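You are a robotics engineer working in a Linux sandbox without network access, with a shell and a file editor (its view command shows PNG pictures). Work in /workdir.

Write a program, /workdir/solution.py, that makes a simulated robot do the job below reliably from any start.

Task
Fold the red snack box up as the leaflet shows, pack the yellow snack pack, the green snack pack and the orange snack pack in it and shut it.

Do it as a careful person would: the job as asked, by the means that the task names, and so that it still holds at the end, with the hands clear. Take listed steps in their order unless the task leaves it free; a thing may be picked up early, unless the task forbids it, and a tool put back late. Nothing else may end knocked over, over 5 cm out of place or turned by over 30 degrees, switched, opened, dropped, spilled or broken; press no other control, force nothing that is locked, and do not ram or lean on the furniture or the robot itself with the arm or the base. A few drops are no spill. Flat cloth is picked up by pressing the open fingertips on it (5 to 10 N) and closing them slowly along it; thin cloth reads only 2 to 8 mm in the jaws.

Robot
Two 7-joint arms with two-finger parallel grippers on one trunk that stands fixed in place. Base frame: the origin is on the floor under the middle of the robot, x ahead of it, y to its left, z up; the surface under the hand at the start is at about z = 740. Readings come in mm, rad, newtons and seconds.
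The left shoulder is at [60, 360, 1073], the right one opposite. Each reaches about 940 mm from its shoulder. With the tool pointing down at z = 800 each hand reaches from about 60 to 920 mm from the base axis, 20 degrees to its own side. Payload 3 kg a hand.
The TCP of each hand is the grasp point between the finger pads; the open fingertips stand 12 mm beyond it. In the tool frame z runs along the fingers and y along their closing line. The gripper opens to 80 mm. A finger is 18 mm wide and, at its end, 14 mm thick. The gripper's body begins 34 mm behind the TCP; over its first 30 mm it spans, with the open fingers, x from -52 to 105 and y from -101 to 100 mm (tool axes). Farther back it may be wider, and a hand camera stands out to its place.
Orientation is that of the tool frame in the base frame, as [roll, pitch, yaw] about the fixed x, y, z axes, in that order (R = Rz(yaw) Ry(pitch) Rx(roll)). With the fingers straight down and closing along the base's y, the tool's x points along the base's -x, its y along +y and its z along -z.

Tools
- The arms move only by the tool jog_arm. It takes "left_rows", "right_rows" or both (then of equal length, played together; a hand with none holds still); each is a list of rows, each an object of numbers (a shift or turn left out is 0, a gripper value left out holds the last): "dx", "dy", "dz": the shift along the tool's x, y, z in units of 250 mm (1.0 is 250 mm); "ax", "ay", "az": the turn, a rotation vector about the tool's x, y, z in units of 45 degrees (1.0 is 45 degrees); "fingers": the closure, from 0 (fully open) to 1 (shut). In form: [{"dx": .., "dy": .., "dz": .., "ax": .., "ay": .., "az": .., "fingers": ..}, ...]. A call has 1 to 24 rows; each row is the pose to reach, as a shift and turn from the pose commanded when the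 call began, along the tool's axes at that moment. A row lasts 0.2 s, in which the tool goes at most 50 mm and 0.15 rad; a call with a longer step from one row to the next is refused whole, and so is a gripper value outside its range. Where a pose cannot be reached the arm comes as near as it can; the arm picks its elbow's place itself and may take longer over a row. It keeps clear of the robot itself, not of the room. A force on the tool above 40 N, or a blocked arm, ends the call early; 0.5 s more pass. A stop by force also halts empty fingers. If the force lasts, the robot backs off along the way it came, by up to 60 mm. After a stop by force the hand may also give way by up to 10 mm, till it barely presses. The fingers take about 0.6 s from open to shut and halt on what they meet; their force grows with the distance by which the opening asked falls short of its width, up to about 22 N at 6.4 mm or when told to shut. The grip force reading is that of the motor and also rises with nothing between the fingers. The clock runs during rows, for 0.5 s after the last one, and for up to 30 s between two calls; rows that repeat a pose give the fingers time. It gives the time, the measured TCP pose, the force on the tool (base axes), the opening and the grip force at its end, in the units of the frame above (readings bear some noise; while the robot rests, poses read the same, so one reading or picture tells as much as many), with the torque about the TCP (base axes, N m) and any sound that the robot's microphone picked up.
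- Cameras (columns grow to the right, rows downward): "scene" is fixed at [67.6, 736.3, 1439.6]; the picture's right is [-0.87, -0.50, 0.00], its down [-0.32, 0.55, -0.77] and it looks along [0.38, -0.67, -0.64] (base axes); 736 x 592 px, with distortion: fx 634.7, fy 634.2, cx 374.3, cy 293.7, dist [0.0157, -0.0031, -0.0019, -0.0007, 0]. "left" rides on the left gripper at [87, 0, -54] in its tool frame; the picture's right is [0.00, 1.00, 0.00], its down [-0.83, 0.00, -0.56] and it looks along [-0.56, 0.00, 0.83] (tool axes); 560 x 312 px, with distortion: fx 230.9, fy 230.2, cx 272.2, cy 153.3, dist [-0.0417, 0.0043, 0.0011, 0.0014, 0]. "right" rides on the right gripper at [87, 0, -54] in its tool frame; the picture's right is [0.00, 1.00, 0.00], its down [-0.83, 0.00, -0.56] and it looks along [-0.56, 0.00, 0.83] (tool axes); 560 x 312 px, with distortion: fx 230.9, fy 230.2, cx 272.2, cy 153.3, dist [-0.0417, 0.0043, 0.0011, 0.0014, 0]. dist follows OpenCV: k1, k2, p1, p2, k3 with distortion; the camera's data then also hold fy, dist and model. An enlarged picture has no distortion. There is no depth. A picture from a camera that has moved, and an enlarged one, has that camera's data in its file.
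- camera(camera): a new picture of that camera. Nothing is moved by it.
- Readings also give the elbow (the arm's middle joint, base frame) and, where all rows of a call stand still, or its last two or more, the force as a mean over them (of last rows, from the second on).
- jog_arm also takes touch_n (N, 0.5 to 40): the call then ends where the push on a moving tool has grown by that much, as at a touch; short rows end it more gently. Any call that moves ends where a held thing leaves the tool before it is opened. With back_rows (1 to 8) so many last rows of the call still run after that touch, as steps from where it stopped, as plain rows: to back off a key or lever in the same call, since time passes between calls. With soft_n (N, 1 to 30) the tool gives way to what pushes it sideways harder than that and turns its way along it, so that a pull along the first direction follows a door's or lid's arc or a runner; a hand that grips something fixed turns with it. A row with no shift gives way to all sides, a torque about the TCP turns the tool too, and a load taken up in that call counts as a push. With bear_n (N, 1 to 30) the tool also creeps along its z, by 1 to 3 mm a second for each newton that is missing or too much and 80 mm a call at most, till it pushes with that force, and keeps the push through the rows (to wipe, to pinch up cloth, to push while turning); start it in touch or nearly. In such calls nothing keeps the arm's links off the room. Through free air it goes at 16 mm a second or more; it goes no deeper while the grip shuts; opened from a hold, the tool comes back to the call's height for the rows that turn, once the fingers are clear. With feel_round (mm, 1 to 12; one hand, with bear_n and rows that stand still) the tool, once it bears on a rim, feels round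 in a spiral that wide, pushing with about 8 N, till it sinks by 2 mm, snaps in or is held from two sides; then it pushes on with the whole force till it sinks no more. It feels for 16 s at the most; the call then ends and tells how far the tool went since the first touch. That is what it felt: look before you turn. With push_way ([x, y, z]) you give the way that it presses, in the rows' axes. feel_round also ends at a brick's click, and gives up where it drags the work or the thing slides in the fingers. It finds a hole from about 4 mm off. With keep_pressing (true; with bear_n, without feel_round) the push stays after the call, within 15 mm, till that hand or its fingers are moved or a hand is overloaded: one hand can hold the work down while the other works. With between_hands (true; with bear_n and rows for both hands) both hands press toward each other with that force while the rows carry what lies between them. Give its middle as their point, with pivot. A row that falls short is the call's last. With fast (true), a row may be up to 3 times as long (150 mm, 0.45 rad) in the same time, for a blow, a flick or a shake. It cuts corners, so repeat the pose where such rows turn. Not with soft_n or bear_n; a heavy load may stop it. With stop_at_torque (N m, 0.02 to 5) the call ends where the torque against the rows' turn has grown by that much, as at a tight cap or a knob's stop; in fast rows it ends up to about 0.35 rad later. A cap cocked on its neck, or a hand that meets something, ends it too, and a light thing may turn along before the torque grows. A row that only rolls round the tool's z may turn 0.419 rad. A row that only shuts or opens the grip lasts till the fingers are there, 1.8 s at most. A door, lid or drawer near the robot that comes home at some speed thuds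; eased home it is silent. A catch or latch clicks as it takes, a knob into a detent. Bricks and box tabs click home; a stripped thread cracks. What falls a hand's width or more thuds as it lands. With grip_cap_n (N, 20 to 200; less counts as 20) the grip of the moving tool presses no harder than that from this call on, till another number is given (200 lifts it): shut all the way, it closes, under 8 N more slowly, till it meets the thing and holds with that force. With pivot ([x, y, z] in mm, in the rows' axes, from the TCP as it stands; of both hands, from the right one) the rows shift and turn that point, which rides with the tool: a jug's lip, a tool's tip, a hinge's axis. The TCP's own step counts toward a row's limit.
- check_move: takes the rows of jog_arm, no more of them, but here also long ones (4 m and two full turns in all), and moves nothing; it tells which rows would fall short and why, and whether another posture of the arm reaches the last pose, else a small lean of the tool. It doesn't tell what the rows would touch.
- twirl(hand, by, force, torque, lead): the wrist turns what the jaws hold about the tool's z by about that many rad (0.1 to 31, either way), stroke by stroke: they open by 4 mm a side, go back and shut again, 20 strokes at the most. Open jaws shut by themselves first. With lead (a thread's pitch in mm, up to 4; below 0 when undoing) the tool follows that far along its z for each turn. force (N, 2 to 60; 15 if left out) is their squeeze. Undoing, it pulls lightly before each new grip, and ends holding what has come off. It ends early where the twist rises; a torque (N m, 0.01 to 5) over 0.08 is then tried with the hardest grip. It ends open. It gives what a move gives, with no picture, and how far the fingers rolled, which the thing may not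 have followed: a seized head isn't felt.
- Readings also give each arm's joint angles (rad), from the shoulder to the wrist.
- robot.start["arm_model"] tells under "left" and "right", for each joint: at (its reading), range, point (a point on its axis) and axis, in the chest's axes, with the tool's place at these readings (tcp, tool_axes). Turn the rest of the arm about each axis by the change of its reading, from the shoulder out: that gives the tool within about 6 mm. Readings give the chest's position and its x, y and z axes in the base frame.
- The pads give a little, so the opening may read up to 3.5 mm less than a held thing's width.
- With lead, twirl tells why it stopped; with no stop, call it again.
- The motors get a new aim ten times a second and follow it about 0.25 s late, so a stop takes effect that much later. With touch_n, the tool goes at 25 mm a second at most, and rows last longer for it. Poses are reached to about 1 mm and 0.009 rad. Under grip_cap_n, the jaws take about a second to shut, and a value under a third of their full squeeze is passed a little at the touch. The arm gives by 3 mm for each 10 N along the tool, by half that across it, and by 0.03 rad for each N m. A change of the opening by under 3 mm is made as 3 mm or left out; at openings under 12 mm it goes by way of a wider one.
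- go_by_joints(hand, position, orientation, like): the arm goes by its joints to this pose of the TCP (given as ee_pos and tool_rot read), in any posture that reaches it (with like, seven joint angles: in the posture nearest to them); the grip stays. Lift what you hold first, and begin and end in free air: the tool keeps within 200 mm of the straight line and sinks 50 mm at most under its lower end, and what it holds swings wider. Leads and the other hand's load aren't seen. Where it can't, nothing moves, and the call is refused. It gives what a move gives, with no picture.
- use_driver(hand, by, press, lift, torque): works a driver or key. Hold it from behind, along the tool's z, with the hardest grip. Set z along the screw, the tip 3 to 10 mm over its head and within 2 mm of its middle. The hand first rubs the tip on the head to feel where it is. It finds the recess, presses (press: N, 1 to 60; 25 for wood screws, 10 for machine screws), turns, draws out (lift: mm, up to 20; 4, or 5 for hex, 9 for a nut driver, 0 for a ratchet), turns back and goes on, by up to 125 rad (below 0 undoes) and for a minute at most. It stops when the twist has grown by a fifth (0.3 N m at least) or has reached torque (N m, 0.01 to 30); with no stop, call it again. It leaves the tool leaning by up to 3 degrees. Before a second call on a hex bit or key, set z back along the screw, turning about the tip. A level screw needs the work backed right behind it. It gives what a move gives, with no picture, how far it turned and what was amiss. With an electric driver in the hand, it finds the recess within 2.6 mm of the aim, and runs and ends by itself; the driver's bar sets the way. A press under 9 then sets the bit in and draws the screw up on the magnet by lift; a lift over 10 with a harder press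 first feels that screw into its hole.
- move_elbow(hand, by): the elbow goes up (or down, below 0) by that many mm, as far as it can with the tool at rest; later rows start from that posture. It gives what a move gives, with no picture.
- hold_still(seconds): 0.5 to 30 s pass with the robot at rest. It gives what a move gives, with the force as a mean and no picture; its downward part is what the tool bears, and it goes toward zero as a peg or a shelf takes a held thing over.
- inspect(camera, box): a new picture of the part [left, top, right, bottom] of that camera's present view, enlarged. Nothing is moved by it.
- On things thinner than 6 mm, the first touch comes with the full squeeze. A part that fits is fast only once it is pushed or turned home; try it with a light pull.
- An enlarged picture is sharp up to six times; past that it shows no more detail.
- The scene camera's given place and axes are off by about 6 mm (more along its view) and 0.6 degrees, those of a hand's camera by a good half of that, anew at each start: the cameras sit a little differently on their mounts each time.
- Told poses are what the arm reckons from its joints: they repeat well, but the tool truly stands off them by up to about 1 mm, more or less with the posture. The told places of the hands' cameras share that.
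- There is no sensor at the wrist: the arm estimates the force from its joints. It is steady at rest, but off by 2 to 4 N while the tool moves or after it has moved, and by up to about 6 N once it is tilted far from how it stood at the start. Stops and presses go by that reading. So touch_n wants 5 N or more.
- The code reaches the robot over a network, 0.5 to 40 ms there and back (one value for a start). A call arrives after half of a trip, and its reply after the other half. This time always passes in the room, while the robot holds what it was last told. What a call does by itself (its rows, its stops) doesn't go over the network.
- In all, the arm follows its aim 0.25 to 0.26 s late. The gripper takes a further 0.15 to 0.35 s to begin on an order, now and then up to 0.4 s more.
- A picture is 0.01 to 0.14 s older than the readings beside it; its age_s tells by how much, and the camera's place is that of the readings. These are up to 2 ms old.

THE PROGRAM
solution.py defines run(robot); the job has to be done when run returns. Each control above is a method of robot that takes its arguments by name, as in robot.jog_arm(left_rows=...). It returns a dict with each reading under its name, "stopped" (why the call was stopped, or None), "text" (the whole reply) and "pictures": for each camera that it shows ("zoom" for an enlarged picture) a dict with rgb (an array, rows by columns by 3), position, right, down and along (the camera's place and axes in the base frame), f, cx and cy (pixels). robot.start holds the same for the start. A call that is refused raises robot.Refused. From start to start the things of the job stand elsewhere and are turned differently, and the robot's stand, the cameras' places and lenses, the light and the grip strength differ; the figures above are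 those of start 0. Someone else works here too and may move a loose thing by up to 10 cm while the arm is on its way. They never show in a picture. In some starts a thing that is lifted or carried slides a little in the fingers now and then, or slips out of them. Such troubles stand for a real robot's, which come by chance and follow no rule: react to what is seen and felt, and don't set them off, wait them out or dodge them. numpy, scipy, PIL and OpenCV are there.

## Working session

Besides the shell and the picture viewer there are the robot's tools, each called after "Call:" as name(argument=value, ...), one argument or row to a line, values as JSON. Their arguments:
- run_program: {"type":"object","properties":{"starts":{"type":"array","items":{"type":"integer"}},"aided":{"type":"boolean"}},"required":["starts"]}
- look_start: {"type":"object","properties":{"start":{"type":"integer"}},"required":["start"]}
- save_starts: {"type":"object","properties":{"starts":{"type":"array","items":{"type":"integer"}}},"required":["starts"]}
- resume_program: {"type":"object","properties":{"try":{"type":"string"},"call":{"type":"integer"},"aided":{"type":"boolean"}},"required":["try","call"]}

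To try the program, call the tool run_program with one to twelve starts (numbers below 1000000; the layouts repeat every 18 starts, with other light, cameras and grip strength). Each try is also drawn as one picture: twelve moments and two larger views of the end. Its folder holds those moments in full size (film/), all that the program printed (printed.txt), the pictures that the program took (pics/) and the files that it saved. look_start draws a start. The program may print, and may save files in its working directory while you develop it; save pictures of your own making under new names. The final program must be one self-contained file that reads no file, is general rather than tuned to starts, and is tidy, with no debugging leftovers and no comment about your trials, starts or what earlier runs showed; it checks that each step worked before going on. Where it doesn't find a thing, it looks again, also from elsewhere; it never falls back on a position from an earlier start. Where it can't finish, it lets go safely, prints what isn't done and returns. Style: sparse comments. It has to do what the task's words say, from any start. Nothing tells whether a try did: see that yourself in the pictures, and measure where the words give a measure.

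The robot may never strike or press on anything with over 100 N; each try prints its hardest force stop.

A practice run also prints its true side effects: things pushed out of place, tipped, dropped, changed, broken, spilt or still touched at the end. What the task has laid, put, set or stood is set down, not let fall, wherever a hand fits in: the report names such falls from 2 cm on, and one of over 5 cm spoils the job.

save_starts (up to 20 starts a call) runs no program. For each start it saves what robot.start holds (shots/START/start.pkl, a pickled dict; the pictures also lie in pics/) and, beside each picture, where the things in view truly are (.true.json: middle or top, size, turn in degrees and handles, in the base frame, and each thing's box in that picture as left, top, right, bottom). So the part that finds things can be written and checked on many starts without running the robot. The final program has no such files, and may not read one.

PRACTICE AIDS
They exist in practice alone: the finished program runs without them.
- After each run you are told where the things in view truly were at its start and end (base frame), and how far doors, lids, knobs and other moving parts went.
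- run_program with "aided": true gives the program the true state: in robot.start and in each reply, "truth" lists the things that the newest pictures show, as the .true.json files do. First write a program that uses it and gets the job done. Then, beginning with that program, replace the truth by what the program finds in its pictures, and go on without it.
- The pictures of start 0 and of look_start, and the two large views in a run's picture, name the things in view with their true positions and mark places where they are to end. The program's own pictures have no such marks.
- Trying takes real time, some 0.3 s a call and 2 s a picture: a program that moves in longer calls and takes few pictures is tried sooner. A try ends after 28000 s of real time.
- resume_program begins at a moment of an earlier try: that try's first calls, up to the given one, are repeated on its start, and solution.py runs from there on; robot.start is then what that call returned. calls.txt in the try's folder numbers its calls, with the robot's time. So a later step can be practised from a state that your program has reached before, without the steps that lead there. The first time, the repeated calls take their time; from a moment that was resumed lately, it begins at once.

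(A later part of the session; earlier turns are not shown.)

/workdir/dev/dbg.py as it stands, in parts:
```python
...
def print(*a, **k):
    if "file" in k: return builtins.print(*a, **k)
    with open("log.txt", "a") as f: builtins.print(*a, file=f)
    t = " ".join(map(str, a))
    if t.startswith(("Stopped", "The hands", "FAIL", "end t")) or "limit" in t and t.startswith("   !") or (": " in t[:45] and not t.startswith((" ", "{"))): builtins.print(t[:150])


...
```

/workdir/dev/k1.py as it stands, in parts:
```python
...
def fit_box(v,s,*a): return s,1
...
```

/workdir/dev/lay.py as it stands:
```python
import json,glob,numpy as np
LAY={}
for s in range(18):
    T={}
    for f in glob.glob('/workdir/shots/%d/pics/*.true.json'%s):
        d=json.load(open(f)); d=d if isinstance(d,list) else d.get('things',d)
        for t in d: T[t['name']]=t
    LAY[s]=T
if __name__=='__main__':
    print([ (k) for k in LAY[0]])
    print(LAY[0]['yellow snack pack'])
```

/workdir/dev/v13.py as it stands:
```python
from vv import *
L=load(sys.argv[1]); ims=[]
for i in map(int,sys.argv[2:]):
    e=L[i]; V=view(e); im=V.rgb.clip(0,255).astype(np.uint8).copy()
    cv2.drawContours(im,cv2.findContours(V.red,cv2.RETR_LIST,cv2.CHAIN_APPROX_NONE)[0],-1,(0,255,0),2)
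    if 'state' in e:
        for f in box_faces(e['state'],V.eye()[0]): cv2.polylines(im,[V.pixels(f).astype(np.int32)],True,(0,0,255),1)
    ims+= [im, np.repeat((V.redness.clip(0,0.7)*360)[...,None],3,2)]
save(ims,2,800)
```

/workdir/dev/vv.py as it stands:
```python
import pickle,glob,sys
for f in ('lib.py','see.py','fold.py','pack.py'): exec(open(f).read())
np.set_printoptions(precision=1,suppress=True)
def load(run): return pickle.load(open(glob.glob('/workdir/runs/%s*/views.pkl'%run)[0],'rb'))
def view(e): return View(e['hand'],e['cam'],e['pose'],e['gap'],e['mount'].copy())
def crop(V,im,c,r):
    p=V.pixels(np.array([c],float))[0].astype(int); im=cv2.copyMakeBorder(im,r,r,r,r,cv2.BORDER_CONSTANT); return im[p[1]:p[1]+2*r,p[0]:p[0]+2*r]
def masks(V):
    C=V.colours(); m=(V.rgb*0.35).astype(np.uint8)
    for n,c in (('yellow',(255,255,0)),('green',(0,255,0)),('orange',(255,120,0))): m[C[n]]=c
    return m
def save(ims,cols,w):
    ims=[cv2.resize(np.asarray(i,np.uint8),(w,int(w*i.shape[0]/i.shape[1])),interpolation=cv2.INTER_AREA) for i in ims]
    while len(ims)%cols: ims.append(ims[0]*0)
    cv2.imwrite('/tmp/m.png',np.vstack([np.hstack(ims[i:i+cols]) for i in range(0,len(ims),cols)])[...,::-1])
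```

```bash
cd /workdir/dev && cat > v14.py <<'E'
from vv import *
L=load('063_start1')
V=[view(e) for e in L]
m=np.zeros(6)
for v in V: v.mount=m
print(fit_box(V,L[4]['state'],('x','y','yaw'),('left',)),m)
for i in range(len(L)):
    v=view(L[i]); print(i, fit_box([v],L[i]['state'],('x','y','yaw'),('left',)),v.mount)
    v=view(L[i]); print(i, fit_box([v],L[i]['state'],('x','y','yaw','z')),v.mount)
E
python3 v14.py; python3 v13.py 063_start2 51 52 53; grep SEE ../runs/063_start2/log.txt | tail -8
```

```text
({'x': np.float64(436.1569658228196), 'y': np.float64(122.29235411778323), 'z': 752, 'yaw': np.float64(-0.6515323204095405)}, 0.9987908101571947) [ 4.8 -0.6 -6.8 -0.3  0.  -0. ]
0 ({'x': np.float64(437.488453104568), 'y': np.float64(116.29871535654291), 'z': 752, 'yaw': np.float64(-0.633609889796233)}, 1.0) [-0.1  0.3 -6.9 -0.3 -0.1 -0.1]
0 ({'x': np.float64(437.12862617302204), 'y': np.float64(117.52206233770926), 'z': np.float64(745.3355973909926), 'yaw': np.float64(-0.7149859986423327)}, 0.996415770609319) [0. 0. 0. 0. 0. 0.]
1 ({'x': np.float64(435.7569024727967), 'y': np.float64(117.49783533990555), 'z': 752, 'yaw': np.float64(-0.5389316790642498)}, 1.0) [ 0.5 -0.1 -7.6 -0.3  0.  -0.2]
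1 ({'x': np.float64(437.04278186165885), 'y': np.float64(117.38295733471206), 'z': np.float64(745.1848549614406), 'yaw': np.float64(-0.7496509725690642)}, 1.0) [0. 0. 0. 0. 0. 0.]
2 ({'x': np.float64(435.85709557817336), 'y': np.float64(117.03458890577323), 'z': 752, 'yaw': np.float64(-0.6640887867671635)}, 0.9942528735632183) [ 0.   0.7 -6.3 -0.1 -0.1 -0.1]
2 ({'x': np.float64(436.7836894757684), 'y': np.float64(118.45114800658939), 'z': np.float64(746.1173291791594), 'yaw': np.float64(-0.7542144267015191)}, 0.9942857142857143) [0. 0. 0. 0. 0. 0.]
3 ({'x': np.float64(437.16419255010965), 'y': np.float64(117.0810341604966), 'z': 752, 'yaw': np.float64(-0.6364607056097764)}, 1.0) [ 0.1  0.9 -6.  -0.2 -0.  -0. ]
3 ({'x': np.float64(436.48004664307217), 'y': np.float64(117.20216869807025), 'z': np.float64(745.9471678386062), 'yaw': np.float64(-0.6615676969748866)}, 1.0) [0. 0. 0. 0. 0. 0.]
4 ({'x': np.float64(441.1978292977874), 'y': np.float64(116.80486542873183), 'z': 752, 'yaw': np.float64(-0.5550877130468364)}, 1.0) [ 0.3  2.5 -5.8 -0.5 -0.1 -0.2]
4 ({'x': np.float64(437.42189226548595), 'y': np.float64(117.6046208488117), 'z': np.float64(744.7260731569405), 'yaw': np.float64(-0.6873077186465366)}, 1.0) [0. 0. 0. 0. 0. 0.]
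5 ({'x': np.float64(431.9272735222665), 'y': np.float64(122.409886640473), 'z': 752, 'yaw': np.float64(-0.6722164987115371)}, 0.9910313901345291) [-0.1 -0.2 -6.9 -0.2  0.1 -0. ]
5 ({'x': np.float64(431.34113378805114), 'y': np.float64(121.22860751579616), 'z': np.float64(745.0347265236555), 'yaw': np.float64(-0.7024138523696621)}, 0.9954954954954955) [0. 0. 0. 0. 0. 0.]
6 ({'x': np.float64(437.76775330075566), 'y': np.float64(118.18131878683617), 'z': 752, 'yaw': np.float64(-0.639186992007762)}, 1.0) [ 1.1  1.5 -6.1 -0.1 -0.  -0.1]
6 ({'x': np.float64(436.63159610715445), 'y': np.float64(117.47178899513726), 'z': np.float64(745.6689574304058), 'yaw': np.float64(-0.6871573476399653)}, 1.0) [0. 0. 0. 0. 0. 0.]
7 ({'x': np.float64(438.94706146890155), 'y': np.float64(116.21897535040999), 'z': 752, 'yaw': np.float64(-0.506128727554773)}, 1.0) [-0.1  0.4 -6.7 -0.4 -0.1 -0.2]
7 ({'x': np.float64(437.60505857315485), 'y': np.float64(117.32214982182187), 'z': np.float64(744.6965254730636), 'yaw': np.float64(-0.6677737882267781)}, 1.0) [0. 0. 0. 0. 0. 0.]
8 ({'x': np.float64(433.3540093749048), 'y': np.float64(121.07340103731953), 'z': 752, 'yaw': np.float64(-0.6842441026227901)}, 0.995475113122172) [ 0.8  0.9 -6.5 -0.2  0.2  0. ]
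8 ({'x': np.float64(431.1552063098364), 'y': np.float64(121.22442057402644), 'z': np.float64(744.9394371471726), 'yaw': np.float64(-0.7285234530488325)}, 1.0) [0. 0. 0. 0. 0. 0.]
SEE#49 l share 0.84 at 420.4 -54.3 -0.1 err 0.4 0.7 -0.1 fW=94(94)
SEE#50 l share 0.84 at 421.0 -53.3 -0.2 err -0.0 0.7 -0.2 FL=74(74)
SEE#51 l share 0.73 at 424.1 -54.6 -0.8 err 4.1 0.4 0.2 BW=88(88) LID=92(94)
SEE#52 l share 0.74 at 424.2 -55.4 -0.5 err 4.2 -0.4 0.5 BW=88(88) LID=92(94)
SEE#53 l share 0.71 at 423.8 -55.9 -0.6 err 3.8 -0.9 0.4 BW=87(88) LID=84(94)
SEE#54 l share 0.72 at 424.3 -54.9 -0.7 err 4.3 0.1 0.3 BW=88(88) LID=92(94)
SEE#55 l share 0.73 at 424.9 -55.0 -0.5 err 4.9 -0.0 0.5 BW=88(88) LID=92(94)
SEE#56 l share 0.71 at 423.6 -52.9 -0.6 err 3.6 2.1 0.4 BW=91(88) LID=80(94)
```

View /tmp/m.png

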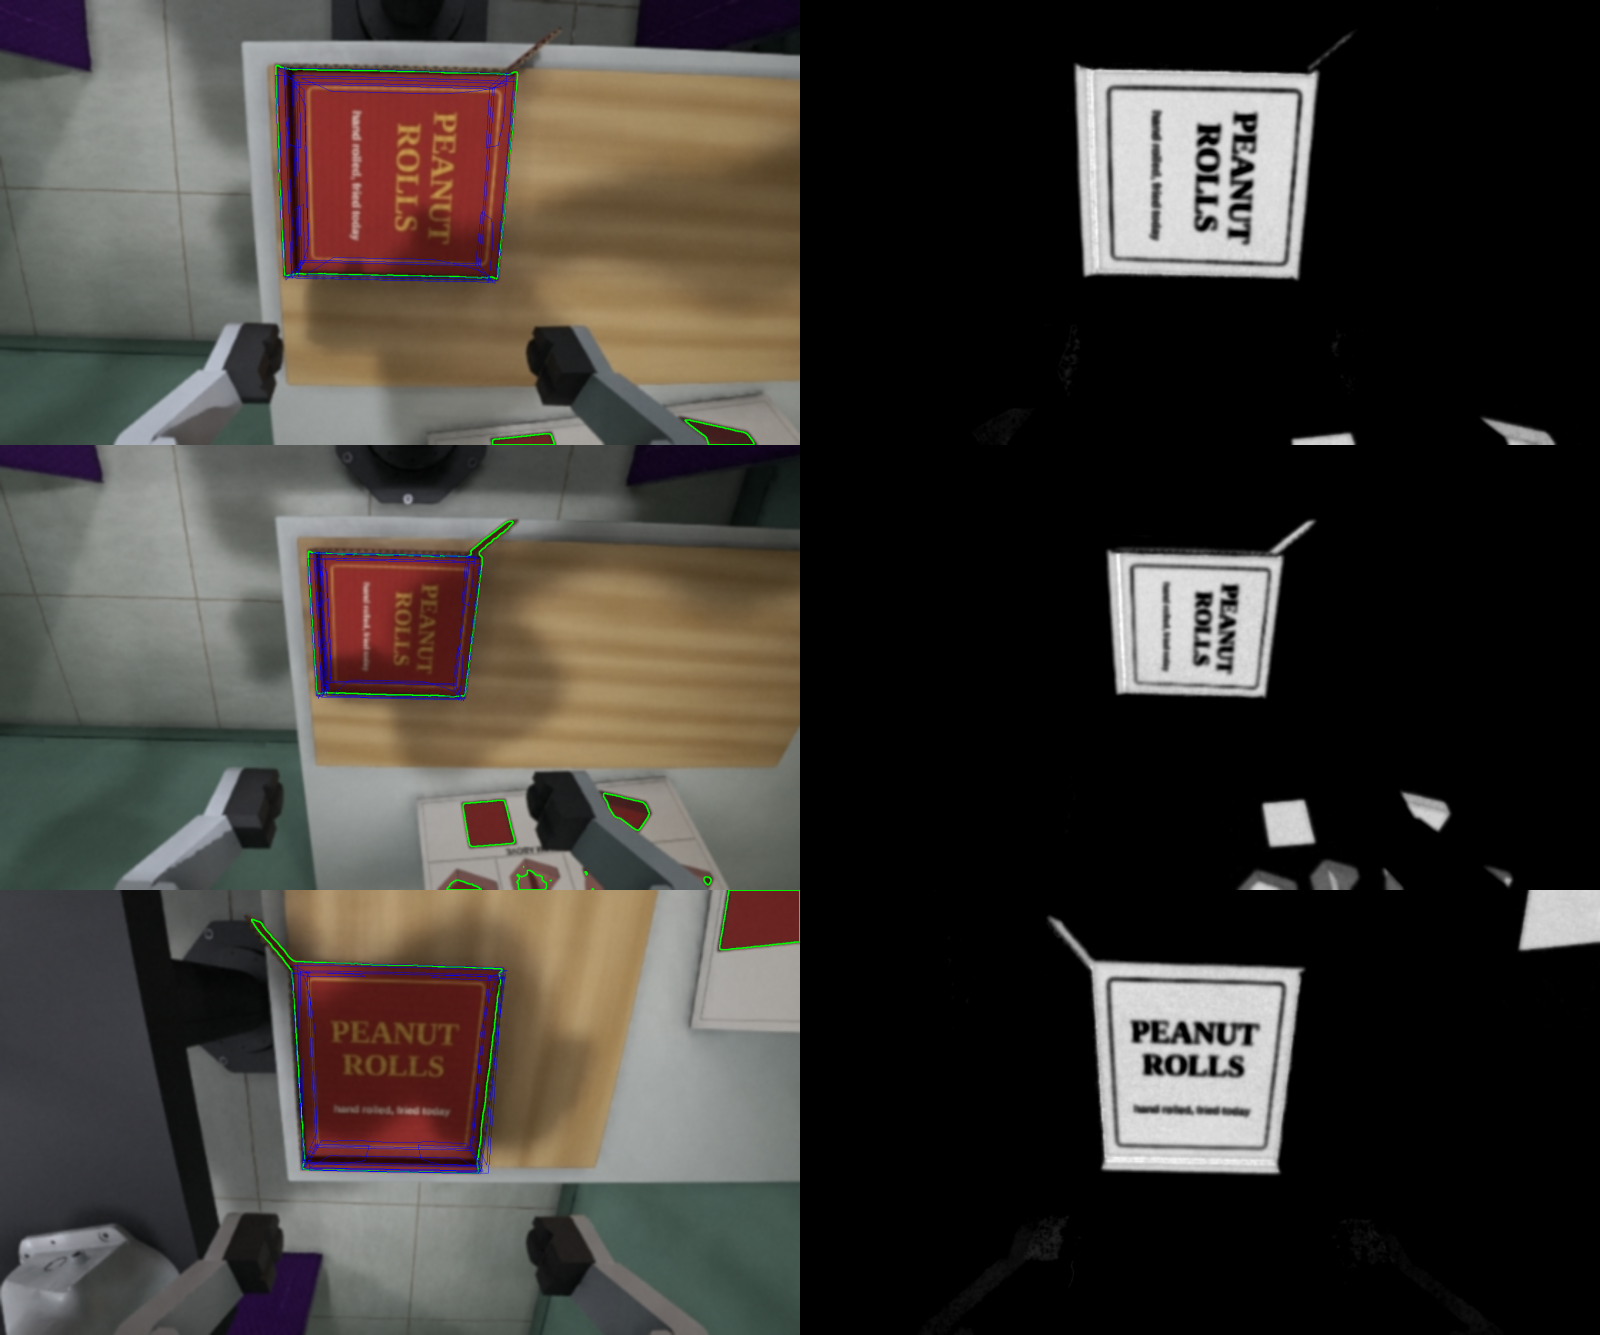

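```bash
cd /workdir/dev; sed -n '/=== fold the ears/,/=== lock the/p' ../runs/063_start2/log.txt | cut -c1-220; tail -1 ../runs/063_start2/log.txt; for s in 3 6 7; do tail -1 ../runs/063_start$s/log.txt; done
```

```text
=== fold the ears call 81 t=174
ear top t=200 [-68.3 -39.5  26.2] F[ 2.6 -0.1  2. ] gap 6.5/4N box 423,238,754 y-4 t0 nS=80 nFE=154 bw~-0
held t=204 [-67.3 -39.5  26. ] F[4.  0.9 1.7] gap 5.3/29N box 423,238,754 y-4 t0  bw~-1
ear rest t=209 box 423,238,754 y-4 t0 nS=86 nFE=90 bw~-0
ear top t=222 [ 70.2 -39.6  25.8] F[-2.7 -2.4  0.4] gap 5.6/29N box 424,239,754 y-4 t0 fS=80 fFE=154 bw~-1
held t=226 [ 70.3 -39.4  25.7] F[-1.5 -1.2 -1.1] gap 5.3/29N box 425,239,754 y-4 t0  bw~-1
ear rest t=231 box 423,239,754 y-4 t0 fS=86 fFE=90 bw~-1
SEE#14 l share 0.91 at 423.0 238.0 -3.9 err -0.0 -0.0 0.1 nS=87(86) fS=85(86)
EARS nFE=91(90) nBE=-30(-36) fFE=91(89) fBE=-30(-31)
ear top t=266 [69.3 42.9 25.8] F[-2.   2.4  1.5] gap 5.9/23N box 423,239,753 y-4 t0 fS=79 fBE=153
held t=270 [69.3 42.9 25.8] F[-1.9  2.4  1.2] gap 5.6/22N box 424,239,753 y-4 t0 
ear rest t=275 box 423,239,754 y-4 t0 fS=86 fBE=89
nudge t=279 [99.3 50.1 37.9] F[ 3.4 -1.5  1. ] gap 0.0/21N box 423,239,754 y-4 t0 fS=92
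nudged t=281 box 423,239,754 y-4 t0 
   ! t=284.3 left hand out of reach, approached as far as the arm can: row 15 (row 15: joint 4 at its end (1 is at the shoulder); short by 14.0 mm and 0.0 rad)
turn the ears in: out of reach
FAIL call 125 t=284 box 423,239,754 y-4 t0 
SEE#15 l share 0.98 at 422.6 238.8 -3.7 err -0.4 -0.2 0.3 nS=87(86) fS=90(91)
EARS nFE=91(90) nBE=90(-36) fFE=91(89) fBE=89(89)
=== lock the front wall call 135 t=300
end t=920 box 420,-55,753 y-1 t0 nS=90 fS=90 nFE=90 fFE=90 FW=89 WT=86 IW=93 LID=94 nW=90 fW=94 FL=85 bw~88
end t=865 box 440,-53,753 y-1 t0 nS=91 fS=91 nFE=90 fFE=90 FW=89 WT=86 IW=94 LID=95 nW=90 fW=95 FL=85 bw~88
end t=809 box 475,-79,753 y-1 t0 nS=91 fS=90 nFE=90 fFE=90 FW=89 WT=86 IW=93 LID=94 nW=90 fW=95 FL=86 bw~88
end t=884 box 456,-80,753 y-1 t0 nS=91 fS=90 nFE=90 fFE=90 FW=89 WT=84 IW=95 LID=95 nW=90 fW=95 FL=85 bw~88
```

```bash
cd /workdir/dev && cat fake.py; grep -h "^board\|^goal" ../runs/063*/log.txt ../runs/055*/printed.txt ../runs/052*/printed.txt; cat v11.py
```

```text
"""Kinematic stand-in for the robot: reports reach, joint margins and arm-arm clearance."""
import os, pickle, numpy as np
from scipy.spatial.transform import Rotation as Rot
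from scipy.spatial import cKDTree
ST = pickle.load(open('/workdir/shots/4/start.pkl', 'rb'))
CH = np.array([0, 0, 1073.])

def rot(a, t):
    K = np.array([[0, -a[2], a[1]], [a[2], 0, -a[0]], [-a[1], a[0], 0]])
    return np.eye(3) + np.sin(t) * K + (1 - np.cos(t)) * K @ K

def seg(a, b, r, s=12):
    n = max(2, int(np.linalg.norm(b - a) / s))
    return np.c_[a + np.linspace(0, 1, n)[:, None] * (b - a), np.full(n, r)]

def boxp(x, y, z, s=10):
    g = [np.linspace(a, c, max(2, int((c - a) / s) + 1)) for a, c in (x, y, z)]
    P = np.stack(np.meshgrid(*g, indexing="ij"), -1)
    m = np.ones(P.shape[:3], bool); m[1:-1, 1:-1, 1:-1] = False
    return P[m]
BODY = np.vstack([boxp((-28, 28), (-101, 101), (-100, -34)), boxp((-52, -30), (-25, 25), (-100, -34)), boxp((30, 115), (-22, 22), (-90, -48))])

class Arm:
    def __init__(s, h):
        m = ST['arm_model'][h]; s.h = h
        s.at = np.array(m['at']); s.rng = np.array(m['range']); s.P = np.array(m['point']) + CH
        s.A = np.array(m['axis']); s.A /= np.linalg.norm(s.A, axis=1)[:, None]
        s.tcp = np.array(m['tcp']) + CH; s.R0 = np.array(m['tool_axes']).T
        s.q = s.at.copy(); P, A = s.P, s.A
        x = s.R0[:, 0]; A = A * np.array([1, 1, 1, 1, 1, -1, 1] if h == 'left' else [-1, 1, -1, 1, -1, 1, -1])[:, None]
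        s.caps = [(0, seg(P[0] - [0, 0, 300], P[0], 70)), (0, seg(P[0] - 60 * A[1], P[0] + 60 * A[1], 80)), (2, seg(P[1], P[2], 60)), (3, seg(P[3] - 60 * A[3], P[3] + 60 * A[3], 58)),
                  (4, seg(P[4] + A[4] * 384, P[4] + A[4] * 220, 56)), (4, seg(P[4] + A[4] * 220, P[4] + A[4] * 180 + 50 * A[5], 48)),
                  (4, seg(P[4] + A[4] * 150 + 80 * A[5], P[4] + A[4] * 40 + 95 * A[5], 28)), (4, seg(P[5] + 55 * A[5], P[5] + 78 * A[5], 52)),
                  (5, seg(P[5], P[6] + 107 * A[6], 50)), (5, seg(P[6] + 140 * A[6], P[6] + 40 * A[6], 46)), (6, seg(P[6] + 24 * A[6], P[6] + 22 * A[6] + 70 * x, 22))]
    def fk(s, q):
        R, t = np.eye(3), np.zeros(3); T = []; ax = []; pt = []
        for i in range(7):
            a, p = R @ s.A[i], R @ s.P[i] + t
            Ri = rot(a, q[i] - s.at[i]); R, t = Ri @ R, Ri @ (t - p) + p
            T.append((R, t)); ax.append(a); pt.append(p)
        return R @ s.tcp + t, R @ s.R0, np.array(ax), np.array(pt), T
    def swing(s, pt):
        ax = pt[4] - pt[0]; ax /= np.linalg.norm(ax); r = pt[3] - pt[0]; r = r - ax * (r @ ax); up = np.array([0, 0, 1.]) - ax * ax[2]
        return np.arctan2(np.cross(up, r) @ ax, up @ r) * (-1 if s.h == 'left' else 1)
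    def ik(s, p, R, sw=None):
        q = s.q; lo, hi = s.rng.T
        for it in range(60):
            tp, tR, ax, pt, _ = s.fk(q)
            e = np.r_[(p - tp) / 300, Rot.from_matrix(R @ tR.T).as_rotvec()]
            if np.abs(e).max() < 1e-3: break
            J = np.vstack([np.cross(ax, tp - pt).T / 300, ax.T])
            dq = J.T @ np.linalg.solve(J @ J.T + 1e-4 * np.eye(6), e)
            stuck = ((q >= hi) & (dq > 0)) | ((q <= lo) & (dq < 0))
            if stuck.any():
                J = J * ~stuck; dq = J.T @ np.linalg.solve(J @ J.T + 1e-4 * np.eye(6), e)
            q = np.clip(q + dq / max(1, np.abs(dq).max() / 0.08), lo, hi)
        s.q = q
        s.err = np.linalg.norm(s.fk(q)[0] - p) + 100 * np.linalg.norm(Rot.from_matrix(R @ s.fk(q)[1].T).as_rotvec())
    def spheres(s, gap):
        p, R, ax, pt, T = s.fk(s.q)
        out = [np.c_[c[:, :3] @ T[i][0].T + T[i][1], c[:, 3]] for i, c in s.caps]
        f = [boxp((-9, 9), sorted((k * gap / 2, k * (gap / 2 + w))), z) for k in (-1, 1) for w, z in ((14, (-8, 12)), (25, (-34, -20)))]
        return np.vstack(out), p + np.vstack([BODY] + f) @ R.T

def clearance(a, b):
    (Sa, Ha), (Sb, Hb) = a, b
    d = {'arms': (np.linalg.norm(Sa[:, None, :3] - Sb[None, :, :3], axis=2) - Sa[:, None, 3] - Sb[None, :, 3]).min()}
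    ta, tb = cKDTree(Ha), cKDTree(Hb)
    d['Larm-Rhand'] = (tb.query(Sa[:, :3])[0] - Sa[:, 3]).min(); d['Rarm-Lhand'] = (ta.query(Sb[:, :3])[0] - Sb[:, 3]).min()
    D = np.linalg.norm(Sa[:, None, :3] - Sb[None, :, :3], axis=2) - Sa[:, None, 3] - Sb[None, :, 3]; i, j = np.unravel_index(D.argmin(), D.shape); clearance.at = '%s %s' % (Sa[i].round(), Sb[j].round())
    d['hands'] = ta.query(Hb, distance_upper_bound=60)[0].min()
    return d

class Fake:
    class Refused(Exception): pass
    def __init__(s, sw=0.0):
        s.arm = {h: Arm(h) for h in ('left', 'right')}; s.sw = sw; s.t = 0; s.log = {}; s.where = {}; s.tag = ''
        s.cmd = {h: a.fk(a.q)[:2] for h, a in s.arm.items()}; s.gap = {h: 80. for h in s.arm}
        for a in s.arm.values(): a.err = 0
        s.start = s.read()
    def read(s):
        r = {'stopped': None, 'text': 't: ', 't': s.t, 'pictures': {}}
        for h, a in s.arm.items():
            r.update({h + '_ee_pos': s.cmd[h][0], h + '_tool_rot': Rot.from_matrix(s.cmd[h][1]).as_euler('xyz'), h + '_ft_force': [0, 0, 0], h + '_ft_torque': [0, 0, 0],
                      h + '_opening': 41 if abs(s.gap[h] - 38) < .1 else max(s.gap[h], 9.2), h + '_grasp_force': 0, h + '_elbow': a.fk(a.q)[3][3], h + '_joint angles': a.q})
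        return r
    def note(s):
        L = s.log.setdefault(s.tag, {})
        S = [s.arm[h].spheres(s.gap[h]) for h in s.arm]
        d = clearance(*S)
        for h, x in zip('LR', S): d[h + ' floor'] = min(x[1][:len(BODY), 2].min(), (x[0][25:, 2] - x[0][25:, 3]).min()) - 752
        for h, a in s.arm.items():
            m = np.degrees(np.minimum(a.q - a.rng[:, 0], a.rng[:, 1] - a.q))
            d['%s q%d' % (h[0].upper(), m.argmin() + 1)] = m.min(); d[h[0].upper() + ' miss'] = -a.err
            pt = a.fk(a.q)[3]; d[h[0].upper() + ' out'] = (520 if h == 'left' else 500) - abs(pt[3][1]); d[h[0].upper() + ' swing'] = 55 - abs(np.degrees(a.swing(pt)))
            d[h[0].upper() + ' reach'] = 719 - np.linalg.norm(a.fk(a.q)[3][4] - a.P[0])
        for k, v in d.items():
            if v < L.get(k, 1e9):
                L[k] = v; s.where[s.tag, k] = 't=%.0f %s ' % (s.t, clearance.at) + ' | '.join('%s tcp%s yaw%.0f elb%s wr%s q7=%.0f' % (h[0], f[0].round(), np.degrees(np.arctan2(-f[1][1, 0], -f[1][0, 0])), f[3][3].round(), f[3][4].round(), np.degrees(a.q[6])) for h, a in s.arm.items() for f in [a.fk(a.q)])
    def jog_arm(s, left_rows=None, right_rows=None, **o):
        rows = {h: r for h, r in (('left', left_rows), ('right', right_rows)) if r}
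        n = len(next(iter(rows.values()))); base = dict(s.cmd)
        stop = None
        for k in range(n):
            for h, r in rows.items():
                g = lambda *ks: np.array([r[k].get(x, 0) for x in ks])
                p0, R0 = base[h]
                s.cmd[h] = p0 + R0 @ g('dx', 'dy', 'dz') * 250, R0 @ Rot.from_rotvec(g('ax', 'ay', 'az') * np.pi / 4).as_matrix()
                if 'fingers' in r[k]: s.gap[h] = 80 * (1 - r[k]['fingers'])
                if k % 2 == 0 or k == n - 1: s.arm[h].ik(*s.cmd[h], s.sw)
            if k % 2 == 0 or k == n - 1: s.note()
            if 'touch_n' in o and (s.cmd[h][0] + 12 * s.cmd[h][1][:, 2])[2] < (755.5 if o['touch_n'] == 7 else 752.5): stop = 'touch'; break
        s.t += 0.2 * n + 0.5
        return {**s.read(), 'stopped': stop}
    def go_by_joints(s, hand, position, orientation, like):
        a = s.arm[hand]; s.cmd[hand] = np.array(position), Rot.from_euler('xyz', orientation).as_matrix()
        q0 = a.q; a.q = np.clip(np.array(like, float), *a.rng.T); a.ik(*s.cmd[hand]); a.ik(*s.cmd[hand]); q1 = a.q; s.t += 3
        for k in np.linspace(0.15, 1, 7): a.q = q0 + (q1 - q0) * k; s.note()
        return s.read()
    def hold_still(s, seconds): s.t += seconds; return s.read()
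    def report(s, title):
        out = []
        for tag, L in s.log.items():
            lim = lambda k: -3 if 'miss' in k else 0 if 'out' in k or 'swing' in k else 7 if k == 'hands' or 'floor' in k else 4 if ' q' in k else 12 if 'reach' in k else 9 if k == 'arms' else 17
            bad = ['%s %.0f' % (k, v) for k, v in L.items() if v < lim(k)]
            if bad and tag: out.append('[%s: %s]' % (tag, ', '.join(bad)))
            if os.environ.get('V'): out += ['\n      %s %s\n' % (k, s.where[tag, k]) for k, v in L.items() if v < lim(k) and tag and ' q' not in k]
        print(title, ' '.join(out) or 'ok', flush=True)
board [486.6 207.1 752.3] 0.0 ([490.0, 208.0, 746.0], -90.0)
goal [416.6 224.4 752.3] 0.0
board [430.9 209.3 752.1] 0.0 ([432.0, 208.0, 746.0], -90.0)
goal [382.9 214.6 752.1] 0.0
board [636.5 162.4 752.7] -0.5 ([636.0, 160.0, 746.0], -91.0)
goal [566.4 153.1 752.7] -0.5
board [537.9 105.1 752.3] 0.0 ([538.0, 104.0, 746.0], -90.0)
goal [467.9  97.1 752.3] 0.0
board [444.9 171.5 752.6] 0.0 ([445.0, 170.0, 746.0], -90.0)
goal [392.  150.  752.6] 0.0
board [442.9  72.4 752. ] 0.0 ([445.0, 70.0, 746.0], -90.0)
goal [372.9 100.4 752. ] 0.0
board [540.1 166.9 752.3] 0.0 ([539.0, 168.0, 746.0], -90.0)
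goal [470.1 272.7 752.3] 0.0
board [431.1 209.  752.3] 0.0 ([432.0, 208.0, 746.0], -90.0)
goal [361.1 220.5 752.3] 0.0
board [636.5 162.3 752.7] -0.5 ([636.0, 160.0, 746.0], -91.0)
goal [566.5 154.5 752.7] -0.5
board [426.5 201.6 752. ] 0.0 ([432.0, 208.0, 746.0], -90.0)
goal [356.5 220.5 752. ] 0.0
board [499.6  65.1 752. ] 0.0 ([495.0, 70.0, 746.0], -90.0)
goal [429.6  57.1 752. ] 0.0
from vv import *
def ang(view,state,name,img,lo=132,w=5):
    u, v = np.abs(RIMS[name]).T
    top, angles = (u > lo) & (v > 97), np.arange(20, 141, 2)
    edges = [box_faces({**state, name: a}, view.eye()[0])[list(PANELS).index(name)][top] for a in angles]
    r = np.array([sample(img, view.pixels(edge)).mean() for edge in edges])
    dip = np.minimum(r[:-2*w], r[2*w:]) - r[w:-w]
    return '%d/%.2f'%(angles[w + dip.argmax()] + 3, dip.max())
for run in sys.argv[1:]:
  L=load(run)
  for k,e in enumerate(L):
    if e['stage'] in('fold the ears',) and 'state' in e:
        V=view(e); r,g,b=cv2.split(V.rgb); out=[]
        for w in ('front','back'):
          for a,n in (('near','left'),('far','right')):
            name=a+' '+w+' ear'; s=e['state']
            out.append('(%d) %s %s m%d'%(round(e['truth'].get(n+' '+w+' ear',{}).get('now',-999)),ang(V,s,name,V.redness),ang(V,s,name,-(g-b)/(r+10)),min(V.mismatch({**s,name:x}) for x in (-45,-30,-15,0))-V.mismatch({**s,name:90})))
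        print(run[-2:],k,' | '.join(out))
```

```bash
cd /workdir/dev && python3 k1.py 0 1 2 3 4 5 6 7 8 9 10 11 12 13 14 15 16 17 | cut -c1-260; sed -n '/=== draw the blank/,/=== fold the sides/p;/=== lock the front/,/=== pack/p' ../runs/063_start7/log.txt | cut -c1-200
```

```text
0 t=784 goal [392. 100. 752.] 0.0 [fold-sides/fold_lengthwise1: L swing -1] [fold-ears/fold_earsr: R q7 0]
3 t=809 goal [384. 215. 752.] 0.0 [fold-sides: L out -10] [fold-ears/fold_earsr: arms -3, R q7 0] [fold-flap: L out -3]
4 t=763 goal [425.  63. 752.] 0.0 [fold-ears/fold_earsr: R q7 3] [pack-snacks: R q4 2]
1 t=785 goal [388. 147. 752.] 0.0 [fold-sides/fold_lengthwise1: L swing -0] [fold-ears/fold_earsr: R q7 0]
5 t=766 goal [566. 162. 752.] 0.0 [find-blank: R reach 7] [fold-ears/fold_earsr: R q7 2] [pack-snacks/push_pack: R reach -0] [fold-flap/fold_lengthwise-1: arms 7] [fold-flap/fold_lengthwise1: arms -1]
2 t=811 goal [392. 230. 752.] 0.0 [fold-sides: L out -10] [fold-ears/fold_earsr: arms -2, R q7 0] [fold-flap: L out -3]
6 t=763 goal [468.  97. 752.] 0.0 [fold-ears/fold_earsr: R q7 3] [fold-flap/fold_lengthwise1: arms 6]
9 t=785 goal [392. 150. 752.] 0.0 [fold-ears/fold_earsr: R q7 0] [pack-snacks: R q4 3]
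7 t=786 goal [392. 153. 752.] 0.0 [fold-ears/fold_earsr: R q7 0]
10 t=808 goal [388. 176. 752.] 0.0 [fold-ears/fold_earsr: R q7 0]
8 t=809 goal [416. 203. 752.] 0.0 [fold-ears/fold_earsr: R q7 0]
11 t=809 goal [392. 177. 752.] 0.0 [fold-ears/fold_earsr: R q7 0] [pack-snacks: R q4 4]
12 t=783 goal [392. 113. 752.] 0.0 [fold-sides/fold_lengthwise1: L swing -1] [fold-ears/fold_earsr: R q7 0] [pack-snacks: R q4 4]
15 t=810 goal [392. 213. 752.] 0.0 [fold-sides: L out -7] [fold-ears/fold_earsr: arms 4, R q7 0] [fold-flap: L out -3]
13 t=790 goal [424. 207. 752.] 0.0 [fold-ears/fold_earsr: R q7 0]
16 t=784 goal [392. 137. 752.] 0.0 [fold-sides/fold_lengthwise1: L swing -0] [fold-ears/fold_earsr: R q7 0]
14 t=809 goal [392. 203. 752.] 0.0 [fold-sides: L out -5] [fold-ears/fold_earsr: arms 9, R q7 0]
17 t=791 goal [469. 270. 752.] 0.0 [fold-ears/fold_earsr: R q7 2] [fold-ears: L q4 1] [fold-ears/fold_earsl: L q4 0] [lock-wall/fold_frontFalse: L out -2] [fold-flap/fold_lengthwise1: arms 5]
=== draw the blank clear call 24 t=32
PACKS#9 y [  87. -296.] err [ 2. -3.] -1 | g [ 178. -314.] err [-2.  1.] 0 | o [   8. -290.] err [1. 0.] 1
goal [392.  150.  752.6] 0.0
SEE#10 l share 1.00 at 444.9 163.4 0.1 err -0.1 0.4 0.1 
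   ! t=50.7 stopped in row 10 (left hand): the force on the tool passed its limit at 40 N  L[-0.6  1.8 -2.7] R[0.  0.4 1. ]
draw the blank clear: stopped in row 10 (left hand): the force on the tool passed its limit at 40 N (the readings are from after the stop); the commanded pose is now the measured one
FAIL call 33 t=51 box 397,154,753 y0 t0 
SEE#11 l share 1.00 at 397.1 153.8 -0.0 err 0.1 -0.2 -0.0 
SEE#12 l share 1.00 at 396.7 153.6 0.0 err -0.3 -0.4 0.0 
=== fold the sides call 41 t=58
=== lock the front wall call 147 t=317
in z0=-0.0 t=334 [ -11.4 -207.3    0.1] F[ 1.8 -8.5  2.7] gap 0.0/27N box 400,155,753 y-1 t0 
52 t=338 [ -12.  -157.4   62. ] F[-0.3 -0.2  3.2] gap 0.0/27N box 400,155,753 y-1 t0 WT=15
out t=340 [ -11.5 -219.4    8.2] F[-0.8 -1.1  1.7] gap 0.0/28N box 400,155,753 y-1 t0 
   ! t=342.6 stopped in row 9 (left hand): the force on the tool passed its limit at 45 N  L[ 0.  -0.2 -2.5] R[0.9 0.3 0.1]
lock the front wall: stopped in row 9 (left hand): the force on the tool passed its limit at 45 N (the readings are from after the stop); the commanded pose is now the measured one
FAIL call 157 t=343 box 401,158,754 y-1 t0 FW=4 WT=18 IW=2
SEE#17 l share 0.85 at 400.0 158.5 -0.6 err 0.0 0.5 0.4 FW=2(1)
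in z0=-0.2 t=381 [ -12.  -206.8    0.8] F[  1.7 -10.1   4.8] gap 0.0/27N box 401,158,753 y-1 t0 FW=-0
52 t=385 [ -11.7 -157.5   62.9] F[-1.  -5.   3.3] gap 0.0/27N box 401,158,753 y-1 t0 FW=24 WT=46 IW=12
out t=387 [ -12.2 -219.3    7.7] F[-0.2 -0.5  1.2] gap 0.0/27N box 401,158,753 y-1 t0 FW=7 WT=20 IW=1
under t=390 [ -11.8 -183.1   27.2] F[-0.6 -0.8  2.5] gap 0.0/27N box 401,158,753 y-1 t0 FW=12 WT=28 IW=4
55 t=392 [ -12.1 -151.5   61.4] F[-1.2 -2.3  2.6] gap 0.0/27N box 401,158,755 y-1 t1 FW=34 WT=38 IW=8
90 t=394 [ -12.1 -128.8   61.2] F[ 1.6 -2.7  1.7] gap 59.4/0N box 401,158,754 y-1 t0 FW=76 WT=33
roll t=395 [ -12.3 -117.8   58.9] F[ 1.5 -0.8  4.4] gap 59.7/0N box 401,158,753 y-1 t0 FW=82 WT=37
roll t=396 [ -12.1 -106.1   53.5] F[ 1.9 -1.   4.8] gap 60.1/2N box 401,158,753 y-1 t0 FW=87 WT=43 IW=9
roll t=398 [-11.8 -96.3  49. ] F[-0.2 -4.1  6.5] gap 49.8/0N box 401,158,753 y-1 t0 FW=91 WT=52
roll t=399 [-11.9 -85.7  45.9] F[1.3 0.2 6.6] gap 43.2/1N box 401,158,753 y-1 t0 WT=71
roll t=400 [-11.7 -78.4  44. ] F[ 0.4 -3.2  7.9] gap 38.3/0N box 401,158,753 y-1 t0 FW=89 WT=77 IW=14
down t=401 [-11.6 -76.2  40.5] F[ 2.3 -2.8  6.9] gap 38.6/2N box 401,158,753 y-1 t0 FW=90 WT=81 IW=16
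down t=403 [-11.6 -75.3  33.8] F[-0.5 -0.5  4.6] gap 38.3/1N box 401,158,753 y-1 t0 WT=95
down t=404 [-11.4 -77.1  27.7] F[-1.8 -6.3 10.2] gap 32.3/4N box 401,158,753 y-1 t0 WT=99 IW=31
down t=407 [-12.1 -77.9  15.4] F[-0.1 -1.3  6. ] gap 31.0/1N box 401,158,753 y-1 t0 FW=88 WT=97 IW=50
down t=408 [-12.2 -78.1   6.4] F[-0.5 -1.2  5.8] gap 31.4/3N box 401,158,753 y-1 t0 IW=56
   HANDS 6 mm apart, row 0, t=408.6
down t=409 [-12.3 -78.2   7.6] F[1.  0.8 1.7] gap 31.4/2N box 401,158,754 y-1 t0 
pinch t=412 [-11.8 -87.2   8.3] F[ -1.2 -13.9   0.5] gap 9.2/38N box 401,159,754 y-1 t0 FW=90 WT=70 IW=110
eased 17 t=414 box 401,158,754 y-1 t0 
   HEARD heard: click, click
palm t=417 [-12.  -88.2   6.8] F[-1.2 -5.7 17.8] gap 9.2/18N box 401,158,753 y-1 t0 WT=80 IW=100
released t=422 box 401,158,753 y-1 t0 fS=90
SEE#18 l share 0.99 at 400.4 158.9 -0.7 err -0.6 0.9 0.3 FW=88(90)
seat t=446 [-46.5 -82.   52.2] F[-1.2 -0.7 15. ] gap 0.0/32N box 401,159,753 y-1 t0 WT=84 IW=95
seat t=453 [ 45.7 -80.1  52. ] F[-3.1  0.2 15. ] gap 0.0/32N box 401,159,754 y-1 t0 WT=86 IW=93
SEE#19 l share 0.99 at 400.7 159.3 -0.7 err -0.3 0.3 0.3 FW=88(89)
=== pack the snacks call 221 t=463
```

```bash
cd /workdir/dev && python3 v11.py 063_start2 063_start3 063_start5 063_start6 063_start7 055_start0 055_start17 | cut -c1-200
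```

```text
t2 14 (90) 91/0.27 93/0.07 m263 | (89) 91/0.19 91/0.05 m821 | (-36) 111/0.01 97/0.00 m308 | (-31) 133/-0.01 129/-0.00 m-824
t2 15 (90) 89/0.26 91/0.07 m260 | (89) 91/0.22 91/0.07 m524 | (-36) 107/0.01 101/0.00 m279 | (89) 89/0.17 89/0.06 m382
t3 15 (89) 89/0.29 89/0.08 m241 | (88) 89/0.17 89/0.04 m773 | (90) 89/0.24 89/0.07 m380 | (-32) 33/0.01 33/0.00 m-1081
t3 16 (89) 89/0.25 89/0.08 m221 | (88) 87/0.21 87/0.06 m320 | (90) 89/0.26 89/0.08 m322 | (89) 89/0.16 89/0.05 m419
t5 14 (89) 89/0.24 89/0.06 m531 | (90) 89/0.15 91/0.05 m563 | (-36) 93/0.00 95/0.00 m234 | (-30) 133/0.02 133/0.01 m-804
t5 15 (89) 89/0.28 91/0.08 m259 | (90) 91/0.19 89/0.06 m368 | (89) 89/0.27 89/0.08 m269 | (88) 89/0.16 87/0.05 m519
t6 14 (90) 91/0.30 91/0.07 m225 | (89) 91/0.13 89/0.04 m925 | (90) 89/0.24 89/0.07 m274 | (-30) 33/0.02 33/0.00 m-1468
t6 15 (90) 89/0.28 91/0.08 m280 | (89) 89/0.21 89/0.06 m353 | (90) 89/0.25 89/0.07 m314 | (89) 89/0.17 87/0.05 m420
t7 15 (90) 89/0.29 91/0.08 m225 | (90) 91/0.14 89/0.04 m889 | (90) 89/0.23 87/0.07 m320 | (-31) 33/0.03 33/0.00 m-1172
t7 16 (90) 89/0.29 91/0.08 m221 | (90) 89/0.21 89/0.06 m392 | (89) 89/0.26 89/0.07 m297 | (88) 89/0.18 87/0.06 m407
t0 16 (90) 89/0.30 89/0.08 m416 | (89) 89/0.09 89/0.04 m1118 | (89) 89/0.26 89/0.08 m256 | (-31) 33/0.03 33/0.00 m-1113
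t0 17 (90) 89/0.28 89/0.08 m416 | (89) 89/0.20 89/0.06 m451 | (89) 89/0.25 89/0.08 m246 | (89) 89/0.13 89/0.05 m373
17 15 (86) 87/0.14 87/0.06 m2511 | (85) 87/0.03 85/0.02 m1216 | (-36) 33/0.02 129/0.00 m-712 | (-32) 45/0.03 45/0.01 m-1535
17 16 (86) 85/0.27 87/0.08 m205 | (85) 85/0.20 85/0.07 m443 | (90) 89/0.26 89/0.08 m293 | (89) 89/0.14 89/0.05 m347
```

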